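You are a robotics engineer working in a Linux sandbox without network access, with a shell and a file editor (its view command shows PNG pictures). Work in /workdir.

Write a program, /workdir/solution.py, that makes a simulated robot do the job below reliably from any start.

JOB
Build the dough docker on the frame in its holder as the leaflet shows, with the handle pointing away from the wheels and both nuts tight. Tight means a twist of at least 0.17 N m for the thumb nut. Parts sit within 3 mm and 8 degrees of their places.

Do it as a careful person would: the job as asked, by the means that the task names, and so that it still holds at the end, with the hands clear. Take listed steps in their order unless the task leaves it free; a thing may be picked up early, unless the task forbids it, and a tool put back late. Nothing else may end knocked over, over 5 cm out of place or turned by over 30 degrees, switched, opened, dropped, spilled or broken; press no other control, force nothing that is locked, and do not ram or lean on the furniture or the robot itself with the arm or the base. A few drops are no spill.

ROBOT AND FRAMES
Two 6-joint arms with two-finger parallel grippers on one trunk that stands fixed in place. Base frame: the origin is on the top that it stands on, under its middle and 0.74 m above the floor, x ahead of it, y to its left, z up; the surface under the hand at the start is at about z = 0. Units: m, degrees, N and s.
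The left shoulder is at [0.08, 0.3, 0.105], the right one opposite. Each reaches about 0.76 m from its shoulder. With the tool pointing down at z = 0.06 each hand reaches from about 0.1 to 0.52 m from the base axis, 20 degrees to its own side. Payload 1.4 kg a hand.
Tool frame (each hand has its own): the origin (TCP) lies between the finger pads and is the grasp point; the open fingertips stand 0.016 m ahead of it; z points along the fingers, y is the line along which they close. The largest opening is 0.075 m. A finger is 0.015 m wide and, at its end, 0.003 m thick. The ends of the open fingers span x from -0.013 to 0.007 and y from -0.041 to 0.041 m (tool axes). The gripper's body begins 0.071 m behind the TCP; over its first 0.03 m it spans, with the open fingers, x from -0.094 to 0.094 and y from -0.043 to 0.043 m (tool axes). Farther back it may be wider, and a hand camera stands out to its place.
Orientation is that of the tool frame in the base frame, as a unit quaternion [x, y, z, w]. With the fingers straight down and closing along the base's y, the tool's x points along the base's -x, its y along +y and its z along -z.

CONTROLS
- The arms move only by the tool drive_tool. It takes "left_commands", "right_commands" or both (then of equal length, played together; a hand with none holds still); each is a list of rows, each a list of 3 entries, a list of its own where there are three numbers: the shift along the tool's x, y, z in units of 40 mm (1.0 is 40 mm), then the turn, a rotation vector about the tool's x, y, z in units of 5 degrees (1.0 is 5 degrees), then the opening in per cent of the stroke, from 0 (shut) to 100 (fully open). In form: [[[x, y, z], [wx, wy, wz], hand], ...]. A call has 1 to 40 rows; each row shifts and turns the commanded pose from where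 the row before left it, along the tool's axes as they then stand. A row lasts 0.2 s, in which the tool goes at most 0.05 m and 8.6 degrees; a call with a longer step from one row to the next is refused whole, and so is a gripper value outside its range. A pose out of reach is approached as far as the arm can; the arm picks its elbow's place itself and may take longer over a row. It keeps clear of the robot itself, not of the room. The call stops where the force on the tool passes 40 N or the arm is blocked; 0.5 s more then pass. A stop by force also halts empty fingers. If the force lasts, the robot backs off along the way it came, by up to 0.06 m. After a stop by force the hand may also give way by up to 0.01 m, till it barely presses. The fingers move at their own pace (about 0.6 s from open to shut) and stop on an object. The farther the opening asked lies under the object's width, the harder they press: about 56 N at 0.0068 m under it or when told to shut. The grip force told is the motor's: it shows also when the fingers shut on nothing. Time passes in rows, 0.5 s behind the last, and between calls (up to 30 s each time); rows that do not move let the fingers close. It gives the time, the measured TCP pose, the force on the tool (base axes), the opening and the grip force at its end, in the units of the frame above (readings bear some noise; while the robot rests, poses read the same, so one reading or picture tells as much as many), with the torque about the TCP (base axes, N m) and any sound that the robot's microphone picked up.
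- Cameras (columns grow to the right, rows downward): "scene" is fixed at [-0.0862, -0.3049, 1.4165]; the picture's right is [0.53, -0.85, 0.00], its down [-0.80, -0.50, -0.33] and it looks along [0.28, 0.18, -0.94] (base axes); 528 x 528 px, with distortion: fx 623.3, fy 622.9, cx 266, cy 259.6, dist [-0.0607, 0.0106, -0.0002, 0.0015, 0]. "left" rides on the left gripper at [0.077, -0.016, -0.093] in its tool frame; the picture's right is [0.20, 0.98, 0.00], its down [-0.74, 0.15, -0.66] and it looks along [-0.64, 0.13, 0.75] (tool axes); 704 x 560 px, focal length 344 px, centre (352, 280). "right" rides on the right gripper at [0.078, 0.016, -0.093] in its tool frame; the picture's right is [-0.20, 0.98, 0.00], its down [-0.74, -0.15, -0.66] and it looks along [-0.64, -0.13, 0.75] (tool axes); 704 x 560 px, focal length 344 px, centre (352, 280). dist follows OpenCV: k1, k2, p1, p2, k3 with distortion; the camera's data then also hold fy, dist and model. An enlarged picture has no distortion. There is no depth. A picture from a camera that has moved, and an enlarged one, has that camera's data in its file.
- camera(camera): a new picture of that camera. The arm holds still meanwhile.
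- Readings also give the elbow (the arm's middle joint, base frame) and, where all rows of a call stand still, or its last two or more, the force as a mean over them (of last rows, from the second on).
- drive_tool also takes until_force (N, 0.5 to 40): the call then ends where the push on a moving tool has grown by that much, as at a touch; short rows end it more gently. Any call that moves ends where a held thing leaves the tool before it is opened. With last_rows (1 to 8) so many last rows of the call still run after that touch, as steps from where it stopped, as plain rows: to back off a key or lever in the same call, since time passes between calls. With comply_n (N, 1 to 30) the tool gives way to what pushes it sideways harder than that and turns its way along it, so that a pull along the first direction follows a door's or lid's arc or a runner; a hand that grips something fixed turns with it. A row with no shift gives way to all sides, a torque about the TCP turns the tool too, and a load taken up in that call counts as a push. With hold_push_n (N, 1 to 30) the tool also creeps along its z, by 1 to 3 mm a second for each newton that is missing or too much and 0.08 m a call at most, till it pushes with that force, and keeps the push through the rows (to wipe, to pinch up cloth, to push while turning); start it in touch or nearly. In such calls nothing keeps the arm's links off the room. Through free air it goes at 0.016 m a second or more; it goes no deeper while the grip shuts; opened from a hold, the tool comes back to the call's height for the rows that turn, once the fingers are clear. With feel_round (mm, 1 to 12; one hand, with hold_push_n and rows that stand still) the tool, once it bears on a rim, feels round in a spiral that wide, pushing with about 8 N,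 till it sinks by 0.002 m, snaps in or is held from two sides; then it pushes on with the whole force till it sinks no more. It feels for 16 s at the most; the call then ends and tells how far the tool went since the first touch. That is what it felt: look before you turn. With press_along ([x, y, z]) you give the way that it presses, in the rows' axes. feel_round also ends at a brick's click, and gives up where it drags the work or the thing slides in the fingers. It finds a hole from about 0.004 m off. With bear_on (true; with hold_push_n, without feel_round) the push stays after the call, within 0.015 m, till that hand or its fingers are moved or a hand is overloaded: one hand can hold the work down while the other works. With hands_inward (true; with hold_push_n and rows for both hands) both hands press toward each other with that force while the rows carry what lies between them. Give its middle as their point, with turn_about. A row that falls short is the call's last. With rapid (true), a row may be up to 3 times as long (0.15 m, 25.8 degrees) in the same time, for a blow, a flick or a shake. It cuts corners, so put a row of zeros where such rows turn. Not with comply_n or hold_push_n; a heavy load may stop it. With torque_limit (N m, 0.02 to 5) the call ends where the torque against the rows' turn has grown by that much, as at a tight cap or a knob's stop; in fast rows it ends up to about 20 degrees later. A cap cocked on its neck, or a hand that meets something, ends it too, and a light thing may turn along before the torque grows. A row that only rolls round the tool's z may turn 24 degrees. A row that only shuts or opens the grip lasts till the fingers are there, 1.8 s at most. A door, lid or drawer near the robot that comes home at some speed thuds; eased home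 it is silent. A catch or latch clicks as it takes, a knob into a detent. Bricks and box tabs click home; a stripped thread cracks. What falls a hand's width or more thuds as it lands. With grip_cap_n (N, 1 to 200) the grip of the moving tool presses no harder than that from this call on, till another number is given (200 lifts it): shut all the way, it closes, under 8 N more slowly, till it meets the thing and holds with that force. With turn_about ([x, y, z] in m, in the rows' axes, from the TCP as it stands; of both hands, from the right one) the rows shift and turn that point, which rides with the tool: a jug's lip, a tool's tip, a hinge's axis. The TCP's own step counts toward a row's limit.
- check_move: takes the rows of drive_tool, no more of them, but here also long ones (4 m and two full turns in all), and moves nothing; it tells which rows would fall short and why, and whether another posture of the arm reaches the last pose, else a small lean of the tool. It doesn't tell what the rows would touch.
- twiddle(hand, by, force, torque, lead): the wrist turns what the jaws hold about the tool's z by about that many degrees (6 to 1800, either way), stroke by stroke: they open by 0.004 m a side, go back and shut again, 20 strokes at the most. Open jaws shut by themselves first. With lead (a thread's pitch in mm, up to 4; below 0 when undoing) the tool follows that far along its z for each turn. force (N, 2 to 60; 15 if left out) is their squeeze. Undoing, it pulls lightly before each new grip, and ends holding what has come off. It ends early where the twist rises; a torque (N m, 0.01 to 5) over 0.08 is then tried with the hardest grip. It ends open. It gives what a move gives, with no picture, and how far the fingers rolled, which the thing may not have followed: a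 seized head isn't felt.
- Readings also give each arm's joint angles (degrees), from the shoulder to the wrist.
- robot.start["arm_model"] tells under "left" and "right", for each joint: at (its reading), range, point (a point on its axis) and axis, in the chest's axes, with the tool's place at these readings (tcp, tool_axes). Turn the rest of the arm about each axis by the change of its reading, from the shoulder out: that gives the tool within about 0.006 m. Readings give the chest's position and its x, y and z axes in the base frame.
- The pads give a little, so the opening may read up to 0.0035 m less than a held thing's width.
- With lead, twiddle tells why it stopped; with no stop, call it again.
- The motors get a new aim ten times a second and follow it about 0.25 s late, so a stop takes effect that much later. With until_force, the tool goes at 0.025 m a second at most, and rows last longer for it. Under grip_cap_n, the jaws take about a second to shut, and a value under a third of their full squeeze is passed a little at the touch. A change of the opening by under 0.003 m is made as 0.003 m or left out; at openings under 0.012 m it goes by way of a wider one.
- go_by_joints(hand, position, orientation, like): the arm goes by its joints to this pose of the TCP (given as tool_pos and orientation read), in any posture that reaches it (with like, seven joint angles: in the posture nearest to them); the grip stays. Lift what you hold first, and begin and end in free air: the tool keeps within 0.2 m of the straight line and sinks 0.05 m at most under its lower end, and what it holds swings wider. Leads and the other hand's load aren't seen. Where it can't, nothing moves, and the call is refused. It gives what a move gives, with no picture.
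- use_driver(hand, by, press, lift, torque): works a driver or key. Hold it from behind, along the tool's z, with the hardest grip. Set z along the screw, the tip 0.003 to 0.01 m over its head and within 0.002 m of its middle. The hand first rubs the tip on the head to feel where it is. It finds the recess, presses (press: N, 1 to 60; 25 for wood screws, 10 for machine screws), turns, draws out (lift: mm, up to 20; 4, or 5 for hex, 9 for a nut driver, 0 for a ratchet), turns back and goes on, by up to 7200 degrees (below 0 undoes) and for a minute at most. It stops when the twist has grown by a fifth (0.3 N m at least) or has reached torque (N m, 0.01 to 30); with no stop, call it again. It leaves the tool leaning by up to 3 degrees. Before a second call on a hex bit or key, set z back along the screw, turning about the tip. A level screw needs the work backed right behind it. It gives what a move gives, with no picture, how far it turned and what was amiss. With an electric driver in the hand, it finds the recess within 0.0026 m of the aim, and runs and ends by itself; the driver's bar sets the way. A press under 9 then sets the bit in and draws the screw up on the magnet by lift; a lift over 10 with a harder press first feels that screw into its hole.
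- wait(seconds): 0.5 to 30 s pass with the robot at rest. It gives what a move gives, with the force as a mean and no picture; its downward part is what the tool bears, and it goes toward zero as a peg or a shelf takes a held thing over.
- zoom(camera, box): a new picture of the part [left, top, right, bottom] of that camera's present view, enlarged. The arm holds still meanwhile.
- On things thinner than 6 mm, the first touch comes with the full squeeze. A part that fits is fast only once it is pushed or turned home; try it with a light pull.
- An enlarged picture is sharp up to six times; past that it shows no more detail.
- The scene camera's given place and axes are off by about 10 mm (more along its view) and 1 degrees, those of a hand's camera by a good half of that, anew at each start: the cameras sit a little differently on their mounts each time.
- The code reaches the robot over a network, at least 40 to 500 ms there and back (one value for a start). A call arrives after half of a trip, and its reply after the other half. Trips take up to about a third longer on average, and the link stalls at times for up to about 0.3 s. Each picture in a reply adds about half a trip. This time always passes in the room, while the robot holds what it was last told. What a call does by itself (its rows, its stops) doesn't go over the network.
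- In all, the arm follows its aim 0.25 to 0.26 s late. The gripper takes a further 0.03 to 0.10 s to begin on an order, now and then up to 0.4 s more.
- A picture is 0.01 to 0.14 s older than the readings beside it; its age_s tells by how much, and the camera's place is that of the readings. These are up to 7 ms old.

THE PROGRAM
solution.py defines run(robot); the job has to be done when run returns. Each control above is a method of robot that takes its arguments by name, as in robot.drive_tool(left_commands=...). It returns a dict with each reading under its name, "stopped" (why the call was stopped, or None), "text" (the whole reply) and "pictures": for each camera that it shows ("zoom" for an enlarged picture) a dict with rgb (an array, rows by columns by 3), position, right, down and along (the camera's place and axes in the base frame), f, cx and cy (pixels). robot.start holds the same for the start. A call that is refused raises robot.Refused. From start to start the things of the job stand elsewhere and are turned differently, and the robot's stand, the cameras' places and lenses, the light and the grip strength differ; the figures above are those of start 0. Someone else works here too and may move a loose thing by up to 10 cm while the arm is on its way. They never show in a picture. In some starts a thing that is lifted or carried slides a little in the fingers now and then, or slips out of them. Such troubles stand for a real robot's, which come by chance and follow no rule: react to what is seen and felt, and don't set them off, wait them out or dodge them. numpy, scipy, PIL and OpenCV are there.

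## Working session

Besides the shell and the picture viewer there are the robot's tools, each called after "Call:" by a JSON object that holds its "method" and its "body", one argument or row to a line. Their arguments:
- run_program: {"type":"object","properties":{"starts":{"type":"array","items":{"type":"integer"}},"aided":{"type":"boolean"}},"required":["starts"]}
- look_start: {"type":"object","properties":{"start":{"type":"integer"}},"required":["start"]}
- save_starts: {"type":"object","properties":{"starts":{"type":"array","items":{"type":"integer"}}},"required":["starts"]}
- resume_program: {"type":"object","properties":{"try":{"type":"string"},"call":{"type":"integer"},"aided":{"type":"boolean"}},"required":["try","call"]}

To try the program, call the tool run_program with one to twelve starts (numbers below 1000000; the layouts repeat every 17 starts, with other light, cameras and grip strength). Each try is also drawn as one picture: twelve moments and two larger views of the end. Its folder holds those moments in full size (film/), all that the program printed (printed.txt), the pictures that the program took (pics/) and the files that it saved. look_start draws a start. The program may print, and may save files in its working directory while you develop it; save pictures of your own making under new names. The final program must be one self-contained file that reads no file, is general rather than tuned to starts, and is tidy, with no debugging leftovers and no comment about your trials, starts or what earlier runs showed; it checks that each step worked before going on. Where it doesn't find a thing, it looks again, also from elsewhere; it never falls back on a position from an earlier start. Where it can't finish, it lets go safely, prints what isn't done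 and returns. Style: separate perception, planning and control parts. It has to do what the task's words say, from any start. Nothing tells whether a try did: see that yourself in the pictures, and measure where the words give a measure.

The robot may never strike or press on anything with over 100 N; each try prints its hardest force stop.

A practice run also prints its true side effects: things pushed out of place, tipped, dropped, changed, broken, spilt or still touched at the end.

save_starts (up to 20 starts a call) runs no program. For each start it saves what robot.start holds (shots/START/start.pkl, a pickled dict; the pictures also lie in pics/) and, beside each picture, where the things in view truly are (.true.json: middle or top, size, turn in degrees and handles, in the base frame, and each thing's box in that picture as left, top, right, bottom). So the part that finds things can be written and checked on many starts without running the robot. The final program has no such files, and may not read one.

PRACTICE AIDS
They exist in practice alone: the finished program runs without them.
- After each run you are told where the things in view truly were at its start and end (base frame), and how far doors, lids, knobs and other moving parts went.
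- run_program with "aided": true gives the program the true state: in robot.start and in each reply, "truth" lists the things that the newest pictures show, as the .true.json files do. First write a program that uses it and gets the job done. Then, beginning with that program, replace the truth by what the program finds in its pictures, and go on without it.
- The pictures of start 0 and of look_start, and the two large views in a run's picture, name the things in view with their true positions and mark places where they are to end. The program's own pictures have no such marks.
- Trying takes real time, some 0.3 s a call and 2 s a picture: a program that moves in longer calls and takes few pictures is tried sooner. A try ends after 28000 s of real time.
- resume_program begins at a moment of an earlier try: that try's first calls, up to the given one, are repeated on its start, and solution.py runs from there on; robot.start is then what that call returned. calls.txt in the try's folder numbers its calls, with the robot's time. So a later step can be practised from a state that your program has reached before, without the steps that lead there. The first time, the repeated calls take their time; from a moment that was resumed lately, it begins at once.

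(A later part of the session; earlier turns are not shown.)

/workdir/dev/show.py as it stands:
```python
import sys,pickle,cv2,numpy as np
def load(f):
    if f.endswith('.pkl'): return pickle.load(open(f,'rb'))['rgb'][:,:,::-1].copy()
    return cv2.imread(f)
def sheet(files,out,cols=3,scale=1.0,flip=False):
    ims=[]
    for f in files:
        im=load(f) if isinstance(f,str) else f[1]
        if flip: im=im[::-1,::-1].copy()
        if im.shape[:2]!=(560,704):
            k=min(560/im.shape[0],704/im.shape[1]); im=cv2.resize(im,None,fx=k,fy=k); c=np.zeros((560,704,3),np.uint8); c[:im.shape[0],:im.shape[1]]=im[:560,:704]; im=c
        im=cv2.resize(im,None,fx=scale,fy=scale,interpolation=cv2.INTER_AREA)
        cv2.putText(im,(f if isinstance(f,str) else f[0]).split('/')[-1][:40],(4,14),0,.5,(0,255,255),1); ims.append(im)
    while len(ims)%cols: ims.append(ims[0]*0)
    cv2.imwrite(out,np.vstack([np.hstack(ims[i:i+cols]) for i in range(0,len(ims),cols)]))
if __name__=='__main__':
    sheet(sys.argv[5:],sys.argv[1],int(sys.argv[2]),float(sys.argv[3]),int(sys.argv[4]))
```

```bash
cd /workdir/runs; f(){ sed -E 's/ None / /; s/frame \[/F[/; s/nut \[/N[/; s/^ +//' | cut -c1-330; }; awk '$1>=144 && $1<=148' 018_start7/log.txt | f; echo; grep -n -E "turned|back|!|>" 018_start11/log.txt | f | sed -n '33,60p'; awk '$1>=151 && $1<=152' 018_start0/log.txt | f; grep -h settle 018_*/log.txt | sed -E 's/.*settle//' | tr -d '[]' | awk '{a+=$1*$1;b+=$2*$2;c+=$3*$3;n++} END{print n,sqrt(a/n),sqrt(b/n),sqrt(c/n)}'
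```

```text
144   336 turned 12 [-2.25  0.59 -4.24] 22.1 [-0.05, -0.02, 0.06] N[454 -38 151] y78 t2 | F[452 -62  83] y-91 t2
145   341 back 141.1 [-0.75  1.87  0.13] 50.2 [-0.07, -0.01, -0.07] N[450 -34 149] y79 t0 | F[450 -60  81] y-90 t0
146   341 look 0 0.65 0.52 [-25.8  -0.4 141.2] lean [-0.  -0.2] moved [-0.39  0.31 -0.24] [-1.5  -0.03  0.21]
146   341 checkpoint turning 146
147   350   !stopped stopped in row 31 (right hand): the held thing left the tool; the commanded pose is now the measured one | clock: 350.5 left_tool_pos: [0.2451, 0.4234, 0.2194] left_orientation: [-0.231, 0.936, 0.058, 0.259] left_wrist_force: [0.3, -0.1, 0.0] left_wrist_torque: [0.02, -0.01, 0.0] left_width: 0.075 left_grip_
147   350   > stopped in row 31 (right hand): the held thing left the tool; the commanded pose is now the measured one
147   350 turned 12 stopped in row 31 (right hand): the held thing left the tool; the commanded pose is now the measured one [0. 0. 0.] 8.4 [-0.01, 0.12, 0.06] N[480 -34 148] y16 t13 | F[465 -60  83] y-90 t13
148   356 back 141 [ 0.11  0.19 -0.54] 49.6 [-0.04, -0.04, -0.07] 

111: 151   350 turned 12 [ 1.19 -0.62 -1.74] 23.6 [0.06, -0.05, 0.05] N[449 -24 150] y-115 t0 | F[467 -43  82] y-46 t0
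112: 152   356 back 141.5 [ 1.89  0.46 -2.46] 49.6 [-0.04, -0.06, -0.05] N[449 -24 149] y-115 t0 | F[467 -43  81] y-46 t0
114: 154   364 turned 12 [ 0.35  1.21 -2.84] 22.4 [0.0, -0.01, 0.18] N[451 -27 151] y137 t2 | F[468 -44  82] y-46 t2
115: 155   369 back 141.0 [ 2.17  0.7  -2.68] 50.5 [0.0, -0.05, -0.07] N[449 -24 149] y137 t0 | F[467 -43  81] y-46 t0
118: 157   378 turned 12 [-0.57  2.21 -1.52] 22.4 [0.0, 0.02, 0.19] N[447 -26 149] y136 t1 | F[466 -43  82] y-46 t1
119: 158   383 back 141 [ 2.17  1.48 -2.25] 50.5 [-0.05, -0.05, -0.06] N[449 -24 149] y136 t0 | F[467 -43  81] y-46 t0
121: 160   392 turned 12 [ 2.25  1.11 -0.47] 22.4 [-0.01, -0.03, 0.1] N[447 -26 149] y134 t1 | F[466 -43  82] y-46 t1
122: 161   397 back 141 [ 0.96  1.39 -2.52] 50.3 [-0.06, 0.01, -0.08] N[449 -24 149] y134 t0 | F[467 -43  81] y-46 t0
124: 163   406 turned 12 [ 1.35  2.71 -0.51] 22.4 [-0.03, -0.08, 0.04] N[447 -26 149] y133 t1 | F[466 -43  82] y-46 t1
125: 164   412 back 141 [ 2.37 -0.17 -3.35] 50.3 [0.04, 0.01, -0.06] N[448 -24 149] y133 t0 | F[467 -42  81] y-46 t0
127: 166   421   !stopped stopped in row 28 (right hand): the held thing left the tool; the commanded pose is now the measured one | clock: 421.1 left_tool_pos: [0.2462, 0.4147, 0.2132] left_orientation: [-0.241, 0.943, 0.056, 0.224] left_wrist_force: [0.2, 0.1, 0.7] left_wrist_torque: [0.03, -0.02, 0.02] left_width: 0.075 left_
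128: 166   421   > stopped in row 28 (right hand): the held thing left the tool; the commanded pose is now the measured one
129: 166   421 turned 20 stopped in row 28 (right hand): the held thing left the tool; the commanded pose is now the measured one [0. 0. 0.] 0.0 [0.03, 0.02, 0.01] N[440 -25 150] y131 t3 | F[463 -43  83] y-45 t3
130: 167   426 back 141 [ 3.33 -0.11  1.12] 49.8 [-0.02, -0.03, -0.04] 
132: 169   436 turned 20 [ 2.35 -0.03  2.14] 0.0 [0.02, 0.01, 0.08] 
133: 170   442 back 141 [ 2.8  -0.73  2.07] 50.0 [-0.04, -0.04, -0.05] 
135: 172   451 turned 30 [ 2.53 -0.09  2.86] 0.0 [0.04, 0.03, 0.08] 
136: 173   456 back 141 [ 3.9  -1.12  2.12] 49.6 [-0.03, -0.05, -0.06] 
138: 175   465 turned 30 [ 3.35 -0.66  1.6 ] 0.0 [0.1, 0.03, 0.07] 
139: 176   470 back 141 [ 3.36 -1.27  0.59] 49.8 [-0.05, -0.06, -0.07] 
141: 178   479 turned 45 [ 2.16 -1.36  1.54] 0.0 [0.03, 0.06, 0.09] 
142: 179   484 back 141 [ 3.04 -1.15  1.92] 50.0 [0.05, 0.06, -0.05] 
144: 181   492 turned 45 [ 2.72 -0.62  1.97] 0.0 [-0.04, 0.0, 0.03] 
145: 182   498 back 141 [ 3.53 -1.22  1.62] 49.8 [-0.04, -0.06, -0.08] 
147: 184   505 turned 60 [ 2.04 -0.84  2.79] 0.0 [0.02, -0.02, 0.04] 
148: 185   511 back 141 [ 2.18 -0.54  1.78] 50.5 [-0.04, -0.04, -0.06] 
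150: 187   518 turned 60 [ 2.16 -1.54  2.96] 0.0 [0.05, 0.02, 0.03] 
151: 188   524 back 141 [ 2.98 -2.41  2.12] 50.0 [0.0, 0.07, -0.03] 
151   351   !stopped stopped in row 17 (left hand): the held thing left the tool; the commanded pose is now the measured one | clock: 351.1 left_tool_pos: [0.4515, 0.0185, 0.1666] left_orientation: [0.37, 0.855, -0.158, 0.327] left_wrist_force: [-0.2, 0.5, -0.1] left_wrist_torque: [-0.05, -0.01, 0.01] left_width: 0.0 left_grip_f
151   351   > stopped in row 17 (left hand): the held thing left the tool; the commanded pose is now the measured one
151   351 turned 12 stopped in row 17 (left hand): the held thing left the tool; the commanded pose is now the measured one [0. 0. 0.] 0.0 [-0.05, -0.01, 0.01] N[440  16 150] y156 t5 | F[445 -10  82] y-90 t5
152   357 back 141 [ 0.09 -0.39  2.2 ] 50.2 [-0.03, 0.03, -0.06] N[450  16 149] y156 t0 | F[450 -10  81] y-90 t0
36 1.15021 0.926476 1.70026
```

```bash
cd /workdir/dev
export OMP_NUM_THREADS=1; python show.py /tmp/s.png 4 0.6 1 $(for s in 0 2 5 7 9 11 13 14 15 16; do echo ../runs/007_start$s/left_s4.pkl; done) ../runs/007_start5/right_s4.pkl ../runs/007_start13/right_s4.pkl
```

```text
(no output)
```

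```bash
cd /workdir/dev; wc -l src/*.py *.py; cat src/a_geometry.py src/b_shape.py src/c_things.py
```

```text
   108 src/a_geometry.py
   118 src/b_shape.py
   193 src/c_things.py
   186 src/d_fit.py
   210 src/e_arm.py
    39 src/f1_scene.py
    45 src/f2_sight.py
   317 src/g_plan.py
   140 src/h_hand.py
   173 src/i_job.py
    13 build.py
    20 dims.py
    34 dv.py
     4 ed.py
    24 exp1.py
    43 exp2.py
    24 exp3.py
    96 hook.py
    41 kin0.py
    78 lib0.py
    17 show.py
    73 t1.py
    28 t10.py
    40 t11.py
    28 t12.py
    40 t13.py
    20 t14.py
    27 t15.py
    26 t16.py
    19 t17.py
     7 t18.py
    16 t19.py
    37 t2.py
    13 t20.py
    17 t21.py
    10 t22.py
    11 t23.py
    18 t24.py
    15 t25.py
    24 t26.py
    73 t3.py
    65 t4.py
    35 t5.py
    17 t6.py
    15 t7.py
    11 t8.py
    18 t9.py
    13 x1.py
    12 x2.py
    25 x3.py
    31 x4.py
    72 x5.py
    23 x6.py
  2802 total
import itertools
from dataclasses import dataclass, field
from functools import lru_cache

import cv2
import numpy as np
from scipy.optimize import least_squares
from scipy.spatial import ConvexHull
from scipy.spatial.transform import Rotation

cv2.setNumThreads(1)

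# =============================================================================
# Geometry: poses are 4 x 4 matrices in metres, angles are in degrees
# =============================================================================
MM = 1e-3
UP = np.array([0.0, 0.0, 1.0])


def unit(v):
    return v / np.maximum(np.linalg.norm(v, axis=-1, keepdims=True), 1e-12)


def wrap(angle, period=360.0):
    return (angle + period / 2) % period - period / 2


def direction(angle):
    """Level unit vector with that heading."""
    a = np.radians(angle)
    return np.stack([np.cos(a), np.sin(a), np.zeros_like(a)], axis=-1)


def heading_of(v):
    return np.degrees(np.arctan2(v[..., 1], v[..., 0]))


def angle_between(a, b):
    return np.degrees(np.arccos(np.clip(np.sum(unit(a) * unit(b), axis=-1), -1, 1)))


def pose(position=(0, 0, 0), rotation=np.eye(3)):
    T = np.eye(4)
    T[:3, :3], T[:3, 3] = rotation, position
    return T


def turn(rotation_vector):
    return Rotation.from_rotvec(np.radians(rotation_vector)).as_matrix()


def turn_vector(rotation):
    return np.degrees(Rotation.from_matrix(rotation).as_rotvec())


def upright(position, yaw=0.0):
    return pose(position, turn(UP * yaw))


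def inverse(T):
    return pose(-T[:3, :3].T @ T[:3, 3], T[:3, :3].T)


def carried(T, points):
    return np.asarray(points) @ T[:3, :3].T + T[:3, 3]


def shifted(T, shift):
    return pose(T[:3, 3] + shift, T[:3, :3])


def raised(T, height):
    return shifted(T, UP * height)


def turned_about(T, point, rotation):
    return pose(point + rotation @ (T[:3, 3] - point), rotation @ T[:3, :3])


def shortest_turn(a, b):
    """The least rotation that takes direction a to direction b."""
    return turn(unit(np.cross(a, b)) * angle_between(a, b))


def blend(A, B, share):
    rotation = A[:3, :3] @ turn(share * turn_vector(A[:3, :3].T @ B[:3, :3]))
    return pose(A[:3, 3] + share * (B[:3, 3] - A[:3, 3]), rotation)


def distance(A, B):
    return float(np.linalg.norm(A[:3, 3] - B[:3, 3]))


def turn_between(A, B):
    return float(np.linalg.norm(turn_vector(A[:3, :3].T @ B[:3, :3])))


def yaw_of(T):
    return float(heading_of(T[:3, 0]))


def lean_of(T):
    return float(angle_between(T[:3, 2], UP))


def box_corners(low, high):
    return np.array(list(itertools.product(*zip(low, high))), float)


# =============================================================================
# Perception: edge models of the things
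# =============================================================================
class Shape:
    """The edges of a rigid thing, and the convex solids that can hide edges.

    It is built in millimetres and kept in metres.
    """

    def __init__(self):
        self.creases = np.zeros((0, 4, 3))   # point, tangent, normals of both faces
        self.rods = np.zeros((0, 8))         # point on the axis, axis, radius, taper
        self.solids = []                     # rows of outward normal and offset

    def crease(self, points, tangents, face_a, face_b):
        rows = np.stack(np.broadcast_arrays(points * MM, tangents, face_a, face_b), axis=1)
        self.creases = np.concatenate([self.creases, rows])

    def line(self, a, b, face_a, face_b, step=1.5):
        a, b = np.array(a, float), np.array(b, float)
        count = max(2, round(np.linalg.norm(b - a) / step))
        shares = (np.arange(count)[:, None] + 0.5) / count
        self.crease(a + shares * (b - a), unit(b - a), np.array(face_a, float), np.array(face_b, float))

    def rod(self, a, b, radius_a, radius_b, step=1.5):
        """A cylinder or cone, whose outline depends on where it is seen from."""
        a, b = np.array(a, float), np.array(b, float)
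        length = np.linalg.norm(b - a)
        count = max(2, round(length / step))
        shares = (np.arange(count)[:, None] + 0.5) / count
        rows = np.hstack([(a + shares * (b - a)) * MM, np.tile(unit(b - a), (count, 1)),
                          (radius_a + shares * (radius_b - radius_a)) * MM,
                          np.full((count, 1), (radius_b - radius_a) / length)])
        self.rods = np.concatenate([self.rods, rows])

    def solid(self, corners):
        planes = ConvexHull(np.asarray(corners) * MM).equations
        self.solids.append(np.unique(planes.round(7), axis=0))

    def drum(self, radius, bottom, top, centre=(0, 0, 0)):
        rim = centre + radius * direction(np.arange(0, 360, 22.5))
        self.solid(np.vstack([rim + UP * bottom, rim + UP * top]))

    def lathe(self, profile, step=1.5):
        """A turned surface about z; its (radius, height) corners run up the outside and in over the top."""
        profile = np.array(profile, float)
        runs = unit(np.diff(profile, axis=0))
        for corner, before, after in zip(profile[1:-1], runs[:-1], runs[1:]):
            out = direction(np.linspace(0, 360, max(16, round(6.3 * corner[0] / step)), endpoint=False))
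            self.crease(corner[0] * out + UP * corner[1], np.cross(UP, out),
                        before[1] * out - before[0] * UP, after[1] * out - after[0] * UP)
        for low, high in zip(profile[:-1], profile[1:]):
            if high[1] - low[1] > 2:
                self.rod(UP * low[1], UP * high[1], low[0], high[0], step)

    def block(self, low, high, step=1.5, rounding=0.0):
        """A box; its rounded edges lie a little inside the sharp ones."""
        for along in range(3):
            i, j = (along + 1) % 3, (along + 2) % 3
            for si, sj in itertools.product((-1, 1), repeat=2):
                a, b = np.array(low, float), np.array(high, float)
                a[i] = b[i] = (high if si > 0 else low)[i] - 0.3 * si * rounding
                a[j] = b[j] = (high if sj > 0 else low)[j] - 0.3 * sj * rounding
                self.line(a, b, si * np.eye(3)[i], sj * np.eye(3)[j], step)
        self.solid(box_corners(np.add(low, 0.3 * rounding), np.subtract(high, 0.3 * rounding)))

    def add(self, other, T=np.eye(4), edges=True):
        """Takes in another shape at pose T; without its edges it only hides things."""
        R, p = T[:3, :3], T[:3, 3]
        if edges:
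            creases = other.creases @ R.T
            creases[:, 0] += p
            rods = np.hstack([carried(T, other.rods[:, :3]), other.rods[:, 3:6] @ R.T, other.rods[:, 6:]])
            self.creases = np.concatenate([self.creases, creases])
            self.rods = np.concatenate([self.rods, rods])
        for planes in other.solids:
            normals = planes[:, :3] @ R.T
            self.solids.append(np.column_stack([normals, planes[:, 3] - normals @ p]))
        return self

    def edges(self, eye):
        """Points and tangents of all edges for that eye, and which of them face it."""
        points, tangents, face_a, face_b = self.creases.transpose(1, 0, 2)
        sight = unit(eye - points)
        facing = np.maximum(np.sum(face_a * sight, 1), np.sum(face_b * sight, 1)) > 0.02
        centre, axis, radius, taper = np.split(self.rods, [3, 6, 7], axis=1)
        along = np.sum((eye - centre) * axis, 1, keepdims=True)
        across = eye - centre - along * axis
        cosine = (radius + taper * along) / np.linalg.norm(across, axis=1, keepdims=True)
        across, sine = unit(across), np.sqrt(np.clip(1 - cosine ** 2, 0, 1))
        points, tangents, facing = [points], [tangents], [facing]
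        for side in (-1, 1):
            out = cosine * across + side * sine * np.cross(axis, across)
            points.append(centre + radius * out)
            tangents.append(unit(axis + taper * out))
            facing.append(np.abs(cosine[:, 0]) < 0.9)
        return np.concatenate(points), np.concatenate(tangents), np.concatenate(facing)

    def hides(self, points, eye):
        """Which of the points lie behind one of the solids."""
        hidden = np.zeros(len(points), bool)
        for planes in self.solids:
            start = points @ planes[:, :3].T + planes[:, 3] + 0.25 * MM
            rate = (eye - points) @ planes[:, :3].T
            crossing = -start / np.where(np.abs(rate) < 1e-12, 1e-12, rate)
            enter = np.where(rate < 0, crossing, 0.0).max(1)
            leave = np.where(rate >= 0, crossing, 1.0).min(1)
            hidden |= np.maximum(enter, 0) < np.minimum(leave, 1)
        return hidden

    def outline(self, eye):
        """Points and tangents of the edges that the eye sees."""
        points, tangents, facing = self.edges(eye)
        points, tangents = points[facing], tangents[facing]
        seen = ~self.hides(points, eye)
        return points[seen], tangents[seen]

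# =============================================================================
# The things of the job (millimetres); each stands on its origin, its bore along z
# =============================================================================
ROUND_POST, SQUARE_POST = -26.0, 26.0     # along the frame's x
PLATE_TOP, SHOULDER, STUD_TOP = 21.0, 133.0, 150.0
REST_HEIGHT = 12.0                        # of the block that the top link lies on
LEAFLET_WIDTH, LEAFLET_LENGTH, LEAFLET_LEAN = 420.0, 325.0, 36.0


@dataclass(frozen=True)
class Solid:
    """What the planner keeps clear of: a box whose sides are widened by a radius."""
    pose: np.ndarray
    half: np.ndarray
    radius: float = 0.0

    def at(self, T):
        return Solid(T @ self.pose, self.half, self.radius)

    def distances(self, points):
        out = np.abs((points - self.pose[:3, 3]) @ self.pose[:3, :3]) - self.half
        side = np.hypot(np.maximum(out[..., 0], 0), np.maximum(out[..., 1], 0)) - self.radius
        ends = out[..., 2]
        return np.hypot(np.maximum(side, 0), np.maximum(ends, 0)) + np.minimum(np.maximum(side, ends), 0)


def box(low, high):
    return Solid(pose(np.add(low, high) / 2 * MM), np.subtract(high, low) / 2 * MM)


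def cylinder(radius, bottom, top, x=0.0):
    return Solid(pose((x * MM, 0, (bottom + top) / 2 * MM)), UP * (top - bottom) / 2 * MM, radius * MM)


def tube_shape(radius, height, bore, chamfer=0.8):
    shape = Shape()
    shape.lathe([(0, 0), (radius - chamfer, 0), (radius, chamfer), (radius, height - chamfer),
                 (radius - chamfer, height), (bore + chamfer, height), (bore, height - chamfer), (bore, 0)], 1.2)
    shape.drum(radius - 0.4, 0, height - chamfer)
    return shape


def wheel_shape(spikes=True):
    shape = tube_shape(17.95, 14, 6.25)
    for out in direction(np.arange(0.0, 360 * spikes, 36)):
        side = np.cross(UP, out)
        shape.rod(18.5 * out + 7 * UP, 27.2 * out + 7 * UP, 2.46, 1.47, 2)
        shape.line(28 * out + 7 * UP - 0.6 * side, 28 * out + 7 * UP + 0.6 * side, UP, out)
    return shape


def nut_shape():
    shape = Shape()
    shape.lathe([(0, 0), (7.85, 0), (8.25, 0.4), (8.25, 5), (10.8, 5), (11.4, 5.6), (11.4, 5.7)], 0.9)
    shape.lathe([(11.4, 16), (11.4, 16.1), (10.7, 16.8), (3.85, 16.8), (3.05, 16), (3.05, 0)], 0.9)
    shape.rod(6 * UP, 15.5 * UP, 11.8, 11.8, 0.9)
    shape.drum(11.4, 5.3, 16.1)
    shape.drum(8, 0.3, 5.3)
    return shape


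def handle_shape():
    shape = Shape()
    shape.block((-13.85, -13, 0), (17.8, 13, 26), 1.2, 1.5)
    for out in direction(np.arange(0.0, 360, 90)):
        side = 4.5 * np.cross(UP, out)
        shape.line(4.9 * out - side + 26 * UP, 4.9 * out + side + 26 * UP, UP, UP, 0.8)
    wood = Shape()
    wood.lathe([(11.3, 18), (12.85, 19.5), (12.85, 121.8), (10.8, 123.9), (0, 123.9)], 2)
    wood.drum(12.5, 19.5, 121.8)
    return shape.add(wood, pose(13 * MM * UP, turn([0, 90, 0])))


def link_shape():
    shape = Shape()
    shape.block((-40, -14, 0), (40, 14, 8), 1.5, 0.4)
    hole = Shape()
    hole.lathe([(4.6, 8), (3.6, 8), (3.6, 0)], 0.8)
    for x in (ROUND_POST, SQUARE_POST):
        shape.add(hole, pose((x * MM, 0, 0)))
    return shape


def frame_shape():
    shape = Shape()
    shape.block((-39.85, -13.85, 13), (39.85, 13.85, 20.8), 2)
    shape.block((SQUARE_POST - 4.1, -4.1, PLATE_TOP), (SQUARE_POST + 4.1, 4.1, SHOULDER - 0.3), 1.5, 1.3)
    post = Shape()
    post.lathe([(5.91, PLATE_TOP), (5.91, SHOULDER - 1.3), (4.7, SHOULDER - 0.1), (2.93, SHOULDER - 0.1),
                (2.93, SHOULDER)], 1.5)
    post.drum(5.9, PLATE_TOP, SHOULDER - 1.3)
    shape.add(post, pose((ROUND_POST * MM, 0, 0)))
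    stud = Shape()
    stud.lathe([(2.92, SHOULDER + 0.5), (2.9, STUD_TOP - 1), (1.9, STUD_TOP), (0, STUD_TOP)], 0.8)
    stud.drum(2.9, SHOULDER, STUD_TOP - 1)
    for x in (ROUND_POST, SQUARE_POST):
        shape.add(stud, pose((x * MM, 0, 0)))
    return shape


def holder_shape():
    shape = Shape()
    shape.block((-65.15, -40.15, 0), (65.15, 40.15, 20.25), 3, 1)
    return shape


@lru_cache(maxsize=32)
def finger_shape(opening):
    """Both fingers in the tool's axes at that opening (mm)."""
    shape = Shape()
    x, y, z = np.eye(3)
    for out in (y, -y):
        def at(*corner):
            return corner[0] * x + (opening / 2 + corner[1]) * out + corner[2] * z
        shape.line(at(7, 1.8, 15), at(7.7, 6.4, -13.3), x, out, 1)
        shape.line(at(7.7, 6.4, -13.3), at(8.2, 20.5, -48), x, out, 1.5)
        shape.line(at(7, 0, 15), at(7.7, 0.4, -13.3), x, -out, 1)
        shape.line(at(7.7, 0.4, -13.3), at(8.2, 2.5, -48), x, -out, 3)
        shape.line(at(-7.4, 0, 16), at(6, 0, 16), -out, z, 1)
        shape.line(at(-7.4, 0, 15.5), at(-40, 1, -25), -out, -x, 1.5)
        shape.line(at(6.7, 0.6, 15.7), at(6.7, 1.2, 15.7), x, z, 0.4)
        knee = [(7.7, 0.6, -13.3), (7.7, 6.4, -13.3), (-30, 0.8, -13.3), (-30, 6.4, -13.3)]
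        shape.solid([at(*c) for c in knee + [(7, 0, 16), (7, 1.8, 16), (-7.4, 0, 16), (-7.4, 1.8, 16)]])
        shape.solid([at(*c) for c in knee + [(8.2, 2.8, -48), (8.2, 20.5, -48), (-55, 4.5, -48), (-55, 20.5, -48)]])
    shape.solid(box_corners((-95, -55, -90), (12, 55, -48)))
    return shape


@dataclass(frozen=True, eq=False)
class Kind:
    name: str
    shape: Shape
    height: float
    width: float          # where the fingers take it
    solids: tuple
    spin: float           # the least turn about z that leaves it alike; 0 if any does
    sites: tuple          # where it is taken: x of the grip, height of the fingers' lowest corner


WHEEL = Kind("wheel", wheel_shape(), 14, 36, (cylinder(18, 0, 14), cylinder(28.5, 4.5, 9.5)), 36, ((0, 7.0),))
RING = Kind("spacer ring", tube_shape(11.45, 10, 6.3), 10, 23, (cylinder(11.5, 0, 10),), 0, ((0, 1.8),))
SLEEVE = Kind("sleeve", tube_shape(11.4, 43, 5.95), 43, 23, (cylinder(11.5, 0, 43),), 0, ((0, 16.0), (0, 28.0)))
NUT = Kind("thumb nut", nut_shape(), 17, 23.5, (cylinder(12, 0, 17),), 0, ((0, 4.0),))
HANDLE = Kind("handle", handle_shape(), 26, 26, (box((-14, -13, 0), (124, 13, 26)),), 360,
              ((2, 5.0), (2, 13.0), (32, 3.0), (48, 3.0)))
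LINK = Kind("top link", link_shape(), 8, 28, (box((-40, -14, 0), (40, 14, 8)),), 180, ((0, 1.5),))
STOCK = {WHEEL: 5, RING: 4, SLEEVE: 2, HANDLE: 1, LINK: 1, NUT: 2}

FRAME, HOLDER = frame_shape(), holder_shape()
FRAME_IN_HOLDER = Shape().add(FRAME).add(HOLDER)
HUB = wheel_shape(spikes=False)


@dataclass(eq=False)
class Thing:
    kind: Kind
    pose: np.ndarray

    @property
    def middle(self):
        return carried(self.pose, self.kind.solids[0].pose[:3, 3])

    def solids(self):
        return [solid.at(self.pose) for solid in self.kind.solids]


@dataclass(frozen=True)
class Step:
    """One step of the leaflet: the part, and where its origin ends on the frame."""
    kind: Kind
    x: float
    z: float

    @property
    def seat(self):
        return pose((self.x * MM, 0, self.z * MM))

    def __str__(self):
        place = {ROUND_POST: "the round post", SQUARE_POST: "the square post"}.get(self.x, "both studs")
        return f"{self.kind.name} on {place}, {self.z - PLATE_TOP:.0f} mm up"


def leaflet_steps():
    steps = []
    for x, kinds in ((ROUND_POST, [WHEEL] + [RING, WHEEL] * 4), (SQUARE_POST, [SLEEVE, HANDLE, SLEEVE])):
        z = PLATE_TOP
        for kind in kinds:
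            steps.append(Step(kind, x, z))
            z += kind.height
    return steps + [Step(LINK, 0.0, SHOULDER)] + [Step(NUT, x, SHOULDER + LINK.height)
                                                  for x in (ROUND_POST, SQUARE_POST)]
```

```bash
cd /workdir/dev; cat src/d_fit.py src/e_arm.py
```

```text
# =============================================================================
# Perception: fitting edge models to pictures
# =============================================================================
class Picture:
    """One picture with its camera's lens; points are given in the camera's axes."""

    def __init__(self, rgb, focal, centre):
        self.rgb, self.focal, self.centre = rgb, focal, np.array(centre, float)
        self.size = np.array(rgb.shape[1::-1])
        self._slopes, self._reduced = None, {}

    @classmethod
    def of(cls, data):
        return cls(np.asarray(data["rgb"]), data["f"], (data["cx"] - 0.5, data["cy"] - 0.5))

    def reduced(self, factor):
        """The same view with about that many times fewer pixels across."""
        factor = 2 ** (round(2 * np.log2(factor)) / 2)
        if factor <= 1:
            return self
        if factor not in self._reduced:
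            rgb = cv2.resize(self.rgb, None, fx=1 / factor, fy=1 / factor, interpolation=cv2.INTER_AREA)
            self._reduced[factor] = Picture(rgb, self.focal / factor, (self.centre + 0.5) / factor - 0.5)
        return self._reduced[factor]

    def project(self, points):
        return self.centre + self.focal * points[..., :2] / np.maximum(points[..., 2:], 1e-3)

    def rays(self, pixels):
        flat = (np.asarray(pixels, float) - self.centre) / self.focal
        return np.concatenate([flat, np.ones_like(flat[..., :1])], axis=-1)

    def contains(self, pixels, margin=3):
        return np.all((pixels > margin) & (pixels < self.size - 1 - margin), axis=-1)

    def slopes(self):
        """Structure tensor of the log colours, in units of the picture's own grain."""
        if self._slopes is None:
            image = cv2.GaussianBlur(np.log(self.rgb.astype(np.float32) + 40), (0, 0), 0.9)
            gx = cv2.Scharr(image, cv2.CV_32F, 1, 0, scale=1 / 32)
            gy = cv2.Scharr(image, cv2.CV_32F, 0, 1, scale=1 / 32)
            tensor = np.dstack([np.sum(gx * gx, 2), np.sum(gx * gy, 2), np.sum(gy * gy, 2)])
            grain = np.percentile(tensor[::4, ::4, 0] + tensor[::4, ::4, 2], 35)
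            self._slopes = tensor / np.float32(8 * grain + 0.012 ** 2)
        return self._slopes

    def contrast(self, pixels, normals):
        """How strong an edge with each row's normal is at that row's pixels."""
        tensor = cv2.remap(self.slopes(), pixels.astype(np.float32), None, cv2.INTER_LINEAR)
        nx, ny = normals[:, :1].astype(np.float32), normals[:, 1:].astype(np.float32)
        across = nx * nx * tensor[..., 0] + 2 * nx * ny * tensor[..., 1] + ny * ny * tensor[..., 2]
        along = tensor[..., 0] + tensor[..., 2] - across
        return np.sqrt(np.maximum(across - 4 * along, 0))

    def crossings(self, pixels, normals, reach):
        """Edges met along each normal: their distances in pixels and how sure each is."""
        steps = np.arange(-reach - 1, reach + 2)
        profile = self.contrast(pixels[:, None] + steps[None, :, None] * normals[:, None], normals)
        before, here, after = profile[:, :-2], profile[:, 1:-1], profile[:, 2:]
        peak = (here > before) & (here >= after)
        offsets = steps[1:-1] + 0.5 * (after - before) / np.maximum(2 * here - before - after, 1e-6) * peak
        return offsets, peak * here ** 2 / (1 + here ** 2)


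@dataclass
class View:
    """Pictures taken from one place, and the solids in front of the camera (in its axes)."""
    pictures: list
    blind: Shape = field(default_factory=Shape)

    def behind(self, shape, T):
        """The same view with one more thing that hides edges."""
        return View(self.pictures, Shape().add(self.blind).add(shape, T, edges=False))

    def coarse(self, T, pixels_per_mm):
        """Its sharpest picture that holds the place, reduced to about that scale there."""
        place = T[:3, 3]
        picture = max(self.pictures, key=lambda p: p.focal if p.contains(p.project(place), 20) else -p.focal)
        return View([picture.reduced(picture.focal * MM / max(place[2], 0.03) / pixels_per_mm)], self.blind)

    def edges(self, shape, T):
        """The shape's visible edge points and their normals, each in the sharpest picture that holds it."""
        points, tangents = shape.outline(inverse(T)[:3, 3])
        points, tangents = carried(T, points), tangents @ T[:3, :3].T
        free = (points[:, 2] > 0.02) & ~self.blind.hides(points, np.zeros(3))
        for picture in sorted(self.pictures, key=lambda p: -p.focal):
            mine = free & picture.contains(picture.project(points))
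            free &= ~mine
            if mine.any():
                run = unit(tangents[mine, :2] - points[mine, :2] * tangents[mine, 2:] / points[mine, 2:])
                yield picture, points[mine], np.column_stack([-run[:, 1], run[:, 0]])


@dataclass
class Fit:
    pose: np.ndarray        # of the shape in the camera's axes
    support: float          # the share of its visible edges that the pictures show
    count: int              # how many edge points were in view
    weights: np.ndarray     # how firmly they fix its shift and turn, in its own axes

    @property
    def evidence(self):
        """How many more of its edge points are shown than chance would give."""
        return (self.support - 0.2) * self.count


def trust(shift, tilt, spin):
    """Weights for a pose believed to within that shift (m), tilt of its z axis and spin about it."""
    spread = np.concatenate([np.broadcast_to(shift, 3), np.radians([*np.broadcast_to(tilt, 2), spin])])
    return np.diag(spread ** -2.0)


def drift(belief, T):
    """Shift and turn (radians) from the believed pose to T, in T's axes."""
    return np.concatenate([(T[:3, 3] - belief[:3, 3]) @ T[:3, :3],
                           np.radians(turn_vector(belief[:3, :3].T @ T[:3, :3]))])


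def support_of(shape, view, T, slack=1.0):
    """How well the pictures show the shape's edges at pose T, and how many are in view."""
    found = [np.zeros(0)]
    for picture, points, normals in view.edges(shape, T):
        offsets, sureness = picture.crossings(picture.project(points), normals, int(2 * slack + 1))
        found.append((sureness * np.exp(-0.5 * (offsets / slack) ** 2)).max(1))
    found = np.concatenate(found)
    return float(found.sum() / (len(found) + 10)), len(found)


def refine(shape, view, start, belief, weights, blurs=(3, 2, 1.4, 1, 0.8)):
    """Slides the shape onto the nearest edges, held loosely to the believed pose.

    The blurs (pixels) tell how far an edge may lie from the shape in each round.
    """
    T, firmness = start, weights
    for blur in blurs:
        rows, offsets, sureness = [], [], []
        for picture, points, normals in view.edges(shape, T):
            found = picture.crossings(picture.project(points), normals, int(2.5 * blur + 1))
            depth = points[:, 2:]
            pull = picture.focal / depth * np.column_stack([normals, -np.sum(normals * points[:, :2] / depth, 1)])
            rows.append(np.hstack([pull, np.cross(points - T[:3, 3], pull)]).reshape(-1, 3) @ T[:3, :3])
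            offsets.append(found[0])
            sureness.append(found[1])
        if not rows:
            break
        rows, offsets, sureness = np.vstack(rows).reshape(-1, 6), np.vstack(offsets), np.vstack(sureness)
        held = weights @ drift(belief, T)
        step = np.zeros(6)
        for _ in range(4):
            match = sureness * np.exp(-0.5 * ((offsets - (rows @ step)[:, None]) / blur) ** 2)
            match /= (match.sum(1, keepdims=True) + 0.25) * blur ** 2 * max(1.0, len(rows) / 100)
            firmness = (rows.T * match.sum(1)) @ rows + weights
            step = np.linalg.solve(firmness, rows.T @ np.sum(match * offsets, 1) - held)
        T = T @ pose(step[:3], turn(np.degrees(step[3:])))
    return Fit(T, *support_of(shape, view, T), firmness)


def sweep(shape, view, guess, reach, keep):
    """Tries the guessed pose at all shifts across the view, up to reach (m); the best with their scores."""
    found = []
    for picture, points, normals in view.edges(shape, guess):
        middle, every = points.mean(0), max(1, len(points) // 120)
        span = min(40, int(reach * picture.focal / middle[2]) + 1)
        steps = np.arange(-span, span + 1.0)
        shifts = np.stack(np.meshgrid(steps, steps), axis=-1).reshape(-1, 2)
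        contrast = picture.contrast(picture.project(points[::every])[:, None] + shifts, normals[::every])
        score = np.sum(contrast / (1.5 + contrast), 0) / (len(contrast) + 10)
        score = score.reshape(len(steps), -1)
        peaks = np.flatnonzero(score >= cv2.dilate(score, np.ones((5, 5), np.uint8)))
        for index in peaks[np.argsort(-score.flat[peaks])[:keep]]:
            goal = picture.rays(picture.project(middle) + shifts[index]) * middle[2]
            found.append((score.flat[index], shifted(guess, goal - middle)))
    return found


def locate(shape, view, guesses, weights, reach, scale=1.5, keep=3):
    """The best fit within reach (m) of any of the guessed poses, each of which is trusted by those weights."""
    coarse = view.coarse(guesses[0], scale)
    starts = [(score, T, guess) for guess in guesses for score, T in sweep(shape, coarse, guess, reach, keep)]
    fits = []
    for _, T, guess in sorted(starts, key=lambda start: -start[0])[:keep]:
        T = refine(shape, coarse, T, guess, weights, (2, 1.4, 1)).pose
        fits.append(refine(shape, view, T, guess, weights))
    return max(fits, key=lambda fit: fit.evidence, default=Fit(guesses[0], 0.0, 0, weights))


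# =============================================================================
# The arms: kinematics, and the errors of their readings
# =============================================================================
UPPER_ARM, FOREARM, WRIST, FOREARM_BEND = 0.264, 0.2522, 0.0739, np.radians(13.75)
TCP_FROM_WRIST = np.array([0.044, 0.0, 0.1664])
JOINT_LOW = np.array([-148.0, -88, 30, -88, -88, -118])
JOINT_HIGH = np.array([148.0, 118, 175, 88, 88, 118])
MAX_OPENING = 75.0


def spun(axis, angles):
    """Rotations about one of the base axes by all the angles (radians)."""
    R = np.zeros(np.shape(angles) + (3, 3))
    i, j = (axis + 1) % 3, (axis + 2) % 3
    R[..., axis, axis] = 1
    R[..., i, i] = R[..., j, j] = np.cos(angles)
    R[..., j, i], R[..., i, j] = np.sin(angles), -np.sin(angles)
    return R


def tool_pose(position, heading, tilt):
    """The tool leaning by tilt from straight down, its fingertips toward the heading."""
    return pose(position, spun(2, np.radians(heading)) @ spun(1, np.radians(180 - tilt)))


def camera_pose(picture):
    left, _, right = np.linalg.svd(np.column_stack([picture[k] for k in ("right", "down", "along")]))
    return pose(picture["position"], left @ right)


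def read_pose(reply, side):
    return pose(reply[f"{side}_tool_pos"], Rotation.from_quat(reply[f"{side}_orientation"]).as_matrix())


class Arm:
    """Joint angles are those read; the tool truly stands where they and their errors put it.

    All methods also take stacks of joint angles or poses.
    """

    def __init__(self, side, start):
        self.side = side
        points = np.array(start["arm_model"][side]["point"]) + start["chest position"]
        self.base = np.append(points[0, :2], points[1, 2])
        self.shoulder_lead = np.linalg.norm(points[1, :2] - points[0, :2])
        self.outward = np.sign(self.base[1])
        reading = read_pose(start, side)
        self.home = self.read_joints(reading)
        self.lens = Picture.of(start["pictures"][side])
        self.read_mount = inverse(reading) @ camera_pose(start["pictures"][side])
        self.mount = self.read_mount
        self.set_errors(np.zeros(12))

    def set_errors(self, errors):
        """Joint offsets, a shift of the whole arm (mm) and a turn of the camera about the TCP."""
        self.errors = errors
        self.shift = errors[6:9] * MM + (self.reading(self.home) - self.reading(self.home + errors[:6]))[:3, 3]
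        self.camera_turn = pose(rotation=turn(errors[9:]))

    def bones(self, joints):
        """Shoulder, elbow, end of the forearm and wrist."""
        swing, lift, elbow, nod = np.moveaxis(np.radians(joints), -1, 0)[:4]
        out = direction(np.degrees(swing))
        points = [self.base + self.shoulder_lead * out]
        for length, angle in ((UPPER_ARM, lift), (FOREARM, lift + elbow - FOREARM_BEND), (WRIST, lift + elbow + nod)):
            points.append(points[-1] + length * (np.sin(angle)[..., None] * out + np.cos(angle)[..., None] * UP))
        return points

    def reading(self, joints):
        """The tool's pose as the robot reads it."""
        swing, lift, elbow, nod, sway, roll = np.moveaxis(np.radians(joints), -1, 0)
        T = np.zeros(swing.shape + (4, 4))
        T[..., :3, :3] = spun(2, swing) @ spun(1, lift + elbow + nod) @ spun(0, -sway) @ spun(2, roll)
        T[..., :3, 3] = self.bones(joints)[-1] + T[..., :3, :3] @ TCP_FROM_WRIST
        T[..., 3, 3] = 1
        return T

    def read_joints(self, T):
        """The joint angles that give this reading; NaN where it is out of reach."""
        wrist = T[..., :3, 3] - T[..., :3, :3] @ TCP_FROM_WRIST - self.base
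        swing = np.arctan2(wrist[..., 1], wrist[..., 0])
        R = spun(2, -swing) @ T[..., :3, :3]
        pitch = np.arctan2(R[..., 0, 2], R[..., 2, 2]) % (2 * np.pi)
        sway = np.arcsin(np.clip(R[..., 1, 2], -1, 1))
        roll = np.arctan2(R[..., 1, 0], R[..., 1, 1])
        out = np.hypot(wrist[..., 0], wrist[..., 1]) - self.shoulder_lead - WRIST * np.sin(pitch)
        up = wrist[..., 2] - WRIST * np.cos(pitch)
        cosine = (out ** 2 + up ** 2 - UPPER_ARM ** 2 - FOREARM ** 2) / (2 * UPPER_ARM * FOREARM)
        bend = np.arccos(np.where(np.abs(cosine) < 1, cosine, np.nan))
        lift = np.arctan2(out, up) - np.arctan2(FOREARM * np.sin(bend), UPPER_ARM + FOREARM * np.cos(bend))
        elbow = bend + FOREARM_BEND
        return np.degrees(np.stack([swing, lift, elbow, pitch - lift - elbow, sway, roll], axis=-1))

    @staticmethod
    def sag(joints):
        """How far the arm's own weight bends it beyond its readings."""
        _, lift, elbow, nod, sway, _ = np.moveaxis(np.radians(joints), -1, 0)
        pitch = lift + elbow + nod
        hand = np.sin(pitch) * (0.15 * np.cos(sway) + 0.012)
        whole = hand + 0.325 * np.sin(lift + elbow - FOREARM_BEND) + 0.47 * np.sin(lift)
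        return np.stack([0 * hand, whole, 0 * hand, 5.5 * hand, 0.3 * np.cos(pitch) * np.sin(sway), 0 * hand], axis=-1)

    @staticmethod
    def friction(joints):
        """Degrees by which each joint trails its command when it moves."""
        return np.array([0.14, 0.17 + 0.3 * max(0.0, np.sin(np.radians(joints[1]))), 0.15, 0.17, 0.2, 0.16])

    def true_joints(self, joints):
        return joints + self.errors[:6] + self.sag(joints) - self.sag(self.home)

    def tool(self, joints):
        """Where the tool truly is."""
        T = self.reading(self.true_joints(joints))
        T[..., :3, 3] += self.shift
        return T

    def camera(self, joints):
        return self.tool(joints) @ self.camera_in_tool

    @property
    def camera_in_tool(self):
        return self.camera_turn @ self.mount

    def joints_for(self, T):
        """The readings at which the tool is truly at T."""
        T = np.array(T)
        T[..., :3, 3] -= self.shift
        true = self.read_joints(T)
        near = 2 * true - self.true_joints(true)
        return near + true - self.true_joints(near)

    @staticmethod
    def slack(joints):
        """Degrees left to the nearest joint limit; negative out of reach."""
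        return np.nan_to_num(np.minimum(joints - JOINT_LOW, JOINT_HIGH - joints).min(-1), nan=-90)


@dataclass
class Shot:
    """A view from a hand camera, with the readings that it was taken at."""
    arm: Arm
    joints: np.ndarray
    view: View

    @property
    def camera(self):
        return self.arm.camera(self.joints)

    def seen(self, T):
        """A pose in the base frame as the camera should see it."""
        return inverse(self.camera) @ T

    def doubt(self, seen, shift=0.7 * MM, twist=0.3):
        """Covariance of such a pose, in its own axes, if the hand is off by that much."""
        lever = carried(inverse(self.arm.camera_in_tool @ seen), np.zeros(3))
        spread = np.eye(6)
        spread[:3, 3:] = -np.cross(lever, np.eye(3))
        return spread @ np.linalg.inv(trust(shift, twist, twist)) @ spread.T


# =============================================================================
# Perception: calibration
# =============================================================================
def fit_mount(arm, shut, others):
    """Finds where the camera sits from its views of the fingers: one shut, and others by their openings."""
    belief = inverse(arm.read_mount)
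    weights = trust(6 * MM, 0.4, 0.4)
    guesses = [shifted(belief, UP * depth * MM) for depth in range(-18, 19, 4)]
    best = Fit(belief, 0.0, 0, weights)
    starts = [start for guess in guesses for start in sweep(finger_shape(0), shut.coarse(belief, 1.4), guess, 16 * MM, 6)]
    for _, T in sorted(starts, key=lambda start: -start[0])[:6]:
        for blur in (5, 4, 3, 2, 1.5, 1, 1):
            fits = [refine(finger_shape(opening), view, T, belief, weights / (len(others) + 1), (blur,))
                    for opening, view in [(0, shut), *others.items()]]
            firmness = sum(fit.weights for fit in fits)
            step = np.linalg.solve(firmness, sum(fit.weights @ drift(T, fit.pose) for fit in fits))
            T = T @ pose(step[:3], turn(np.degrees(step[3:])))
        found = Fit(T, np.mean([fit.support for fit in fits]), 0, firmness)
        best = max(best, found, key=lambda fit: fit.support)
    return best


class Calibration:
    """Works out the errors of both arms, and the holder's place, from sightings of the frame in it."""
    SPREAD = np.array([0.5, 0.35, 0.5, 2.6, 1.6, 2.4, 1.0, 1.0, 1.0, 0.45, 0.3, 0.2])

    def __init__(self, arms):
        self.arms, self.sightings, self.place = arms, [], None

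    @property
    def holder(self):
        return upright(np.append(self.place[:2] * MM, 0), self.place[2])

    def add(self, shot, fit):
        if self.place is None:
            first = shot.camera @ fit.pose
            self.place = np.append(first[:2, 3] / MM, yaw_of(first))
        doubt = np.linalg.inv(fit.weights) + shot.doubt(fit.pose)
        self.sightings.append((shot, fit.pose, np.linalg.cholesky(np.linalg.inv(doubt)).T))
        start = np.concatenate([self.place] + [arm.errors for arm in self.arms])
        self._misfit(least_squares(self._misfit, start, loss="soft_l1", f_scale=2.0, ftol=1e-4).x)

    def _misfit(self, values):
        self.place = values[:3]
        for arm, errors in zip(self.arms, values[3:].reshape(-1, 12)):
            arm.set_errors(errors)
        return np.concatenate([arm.errors / self.SPREAD for arm in self.arms]
                              + [root @ drift(shot.seen(self.holder), seen) for shot, seen, root in self.sightings])
```

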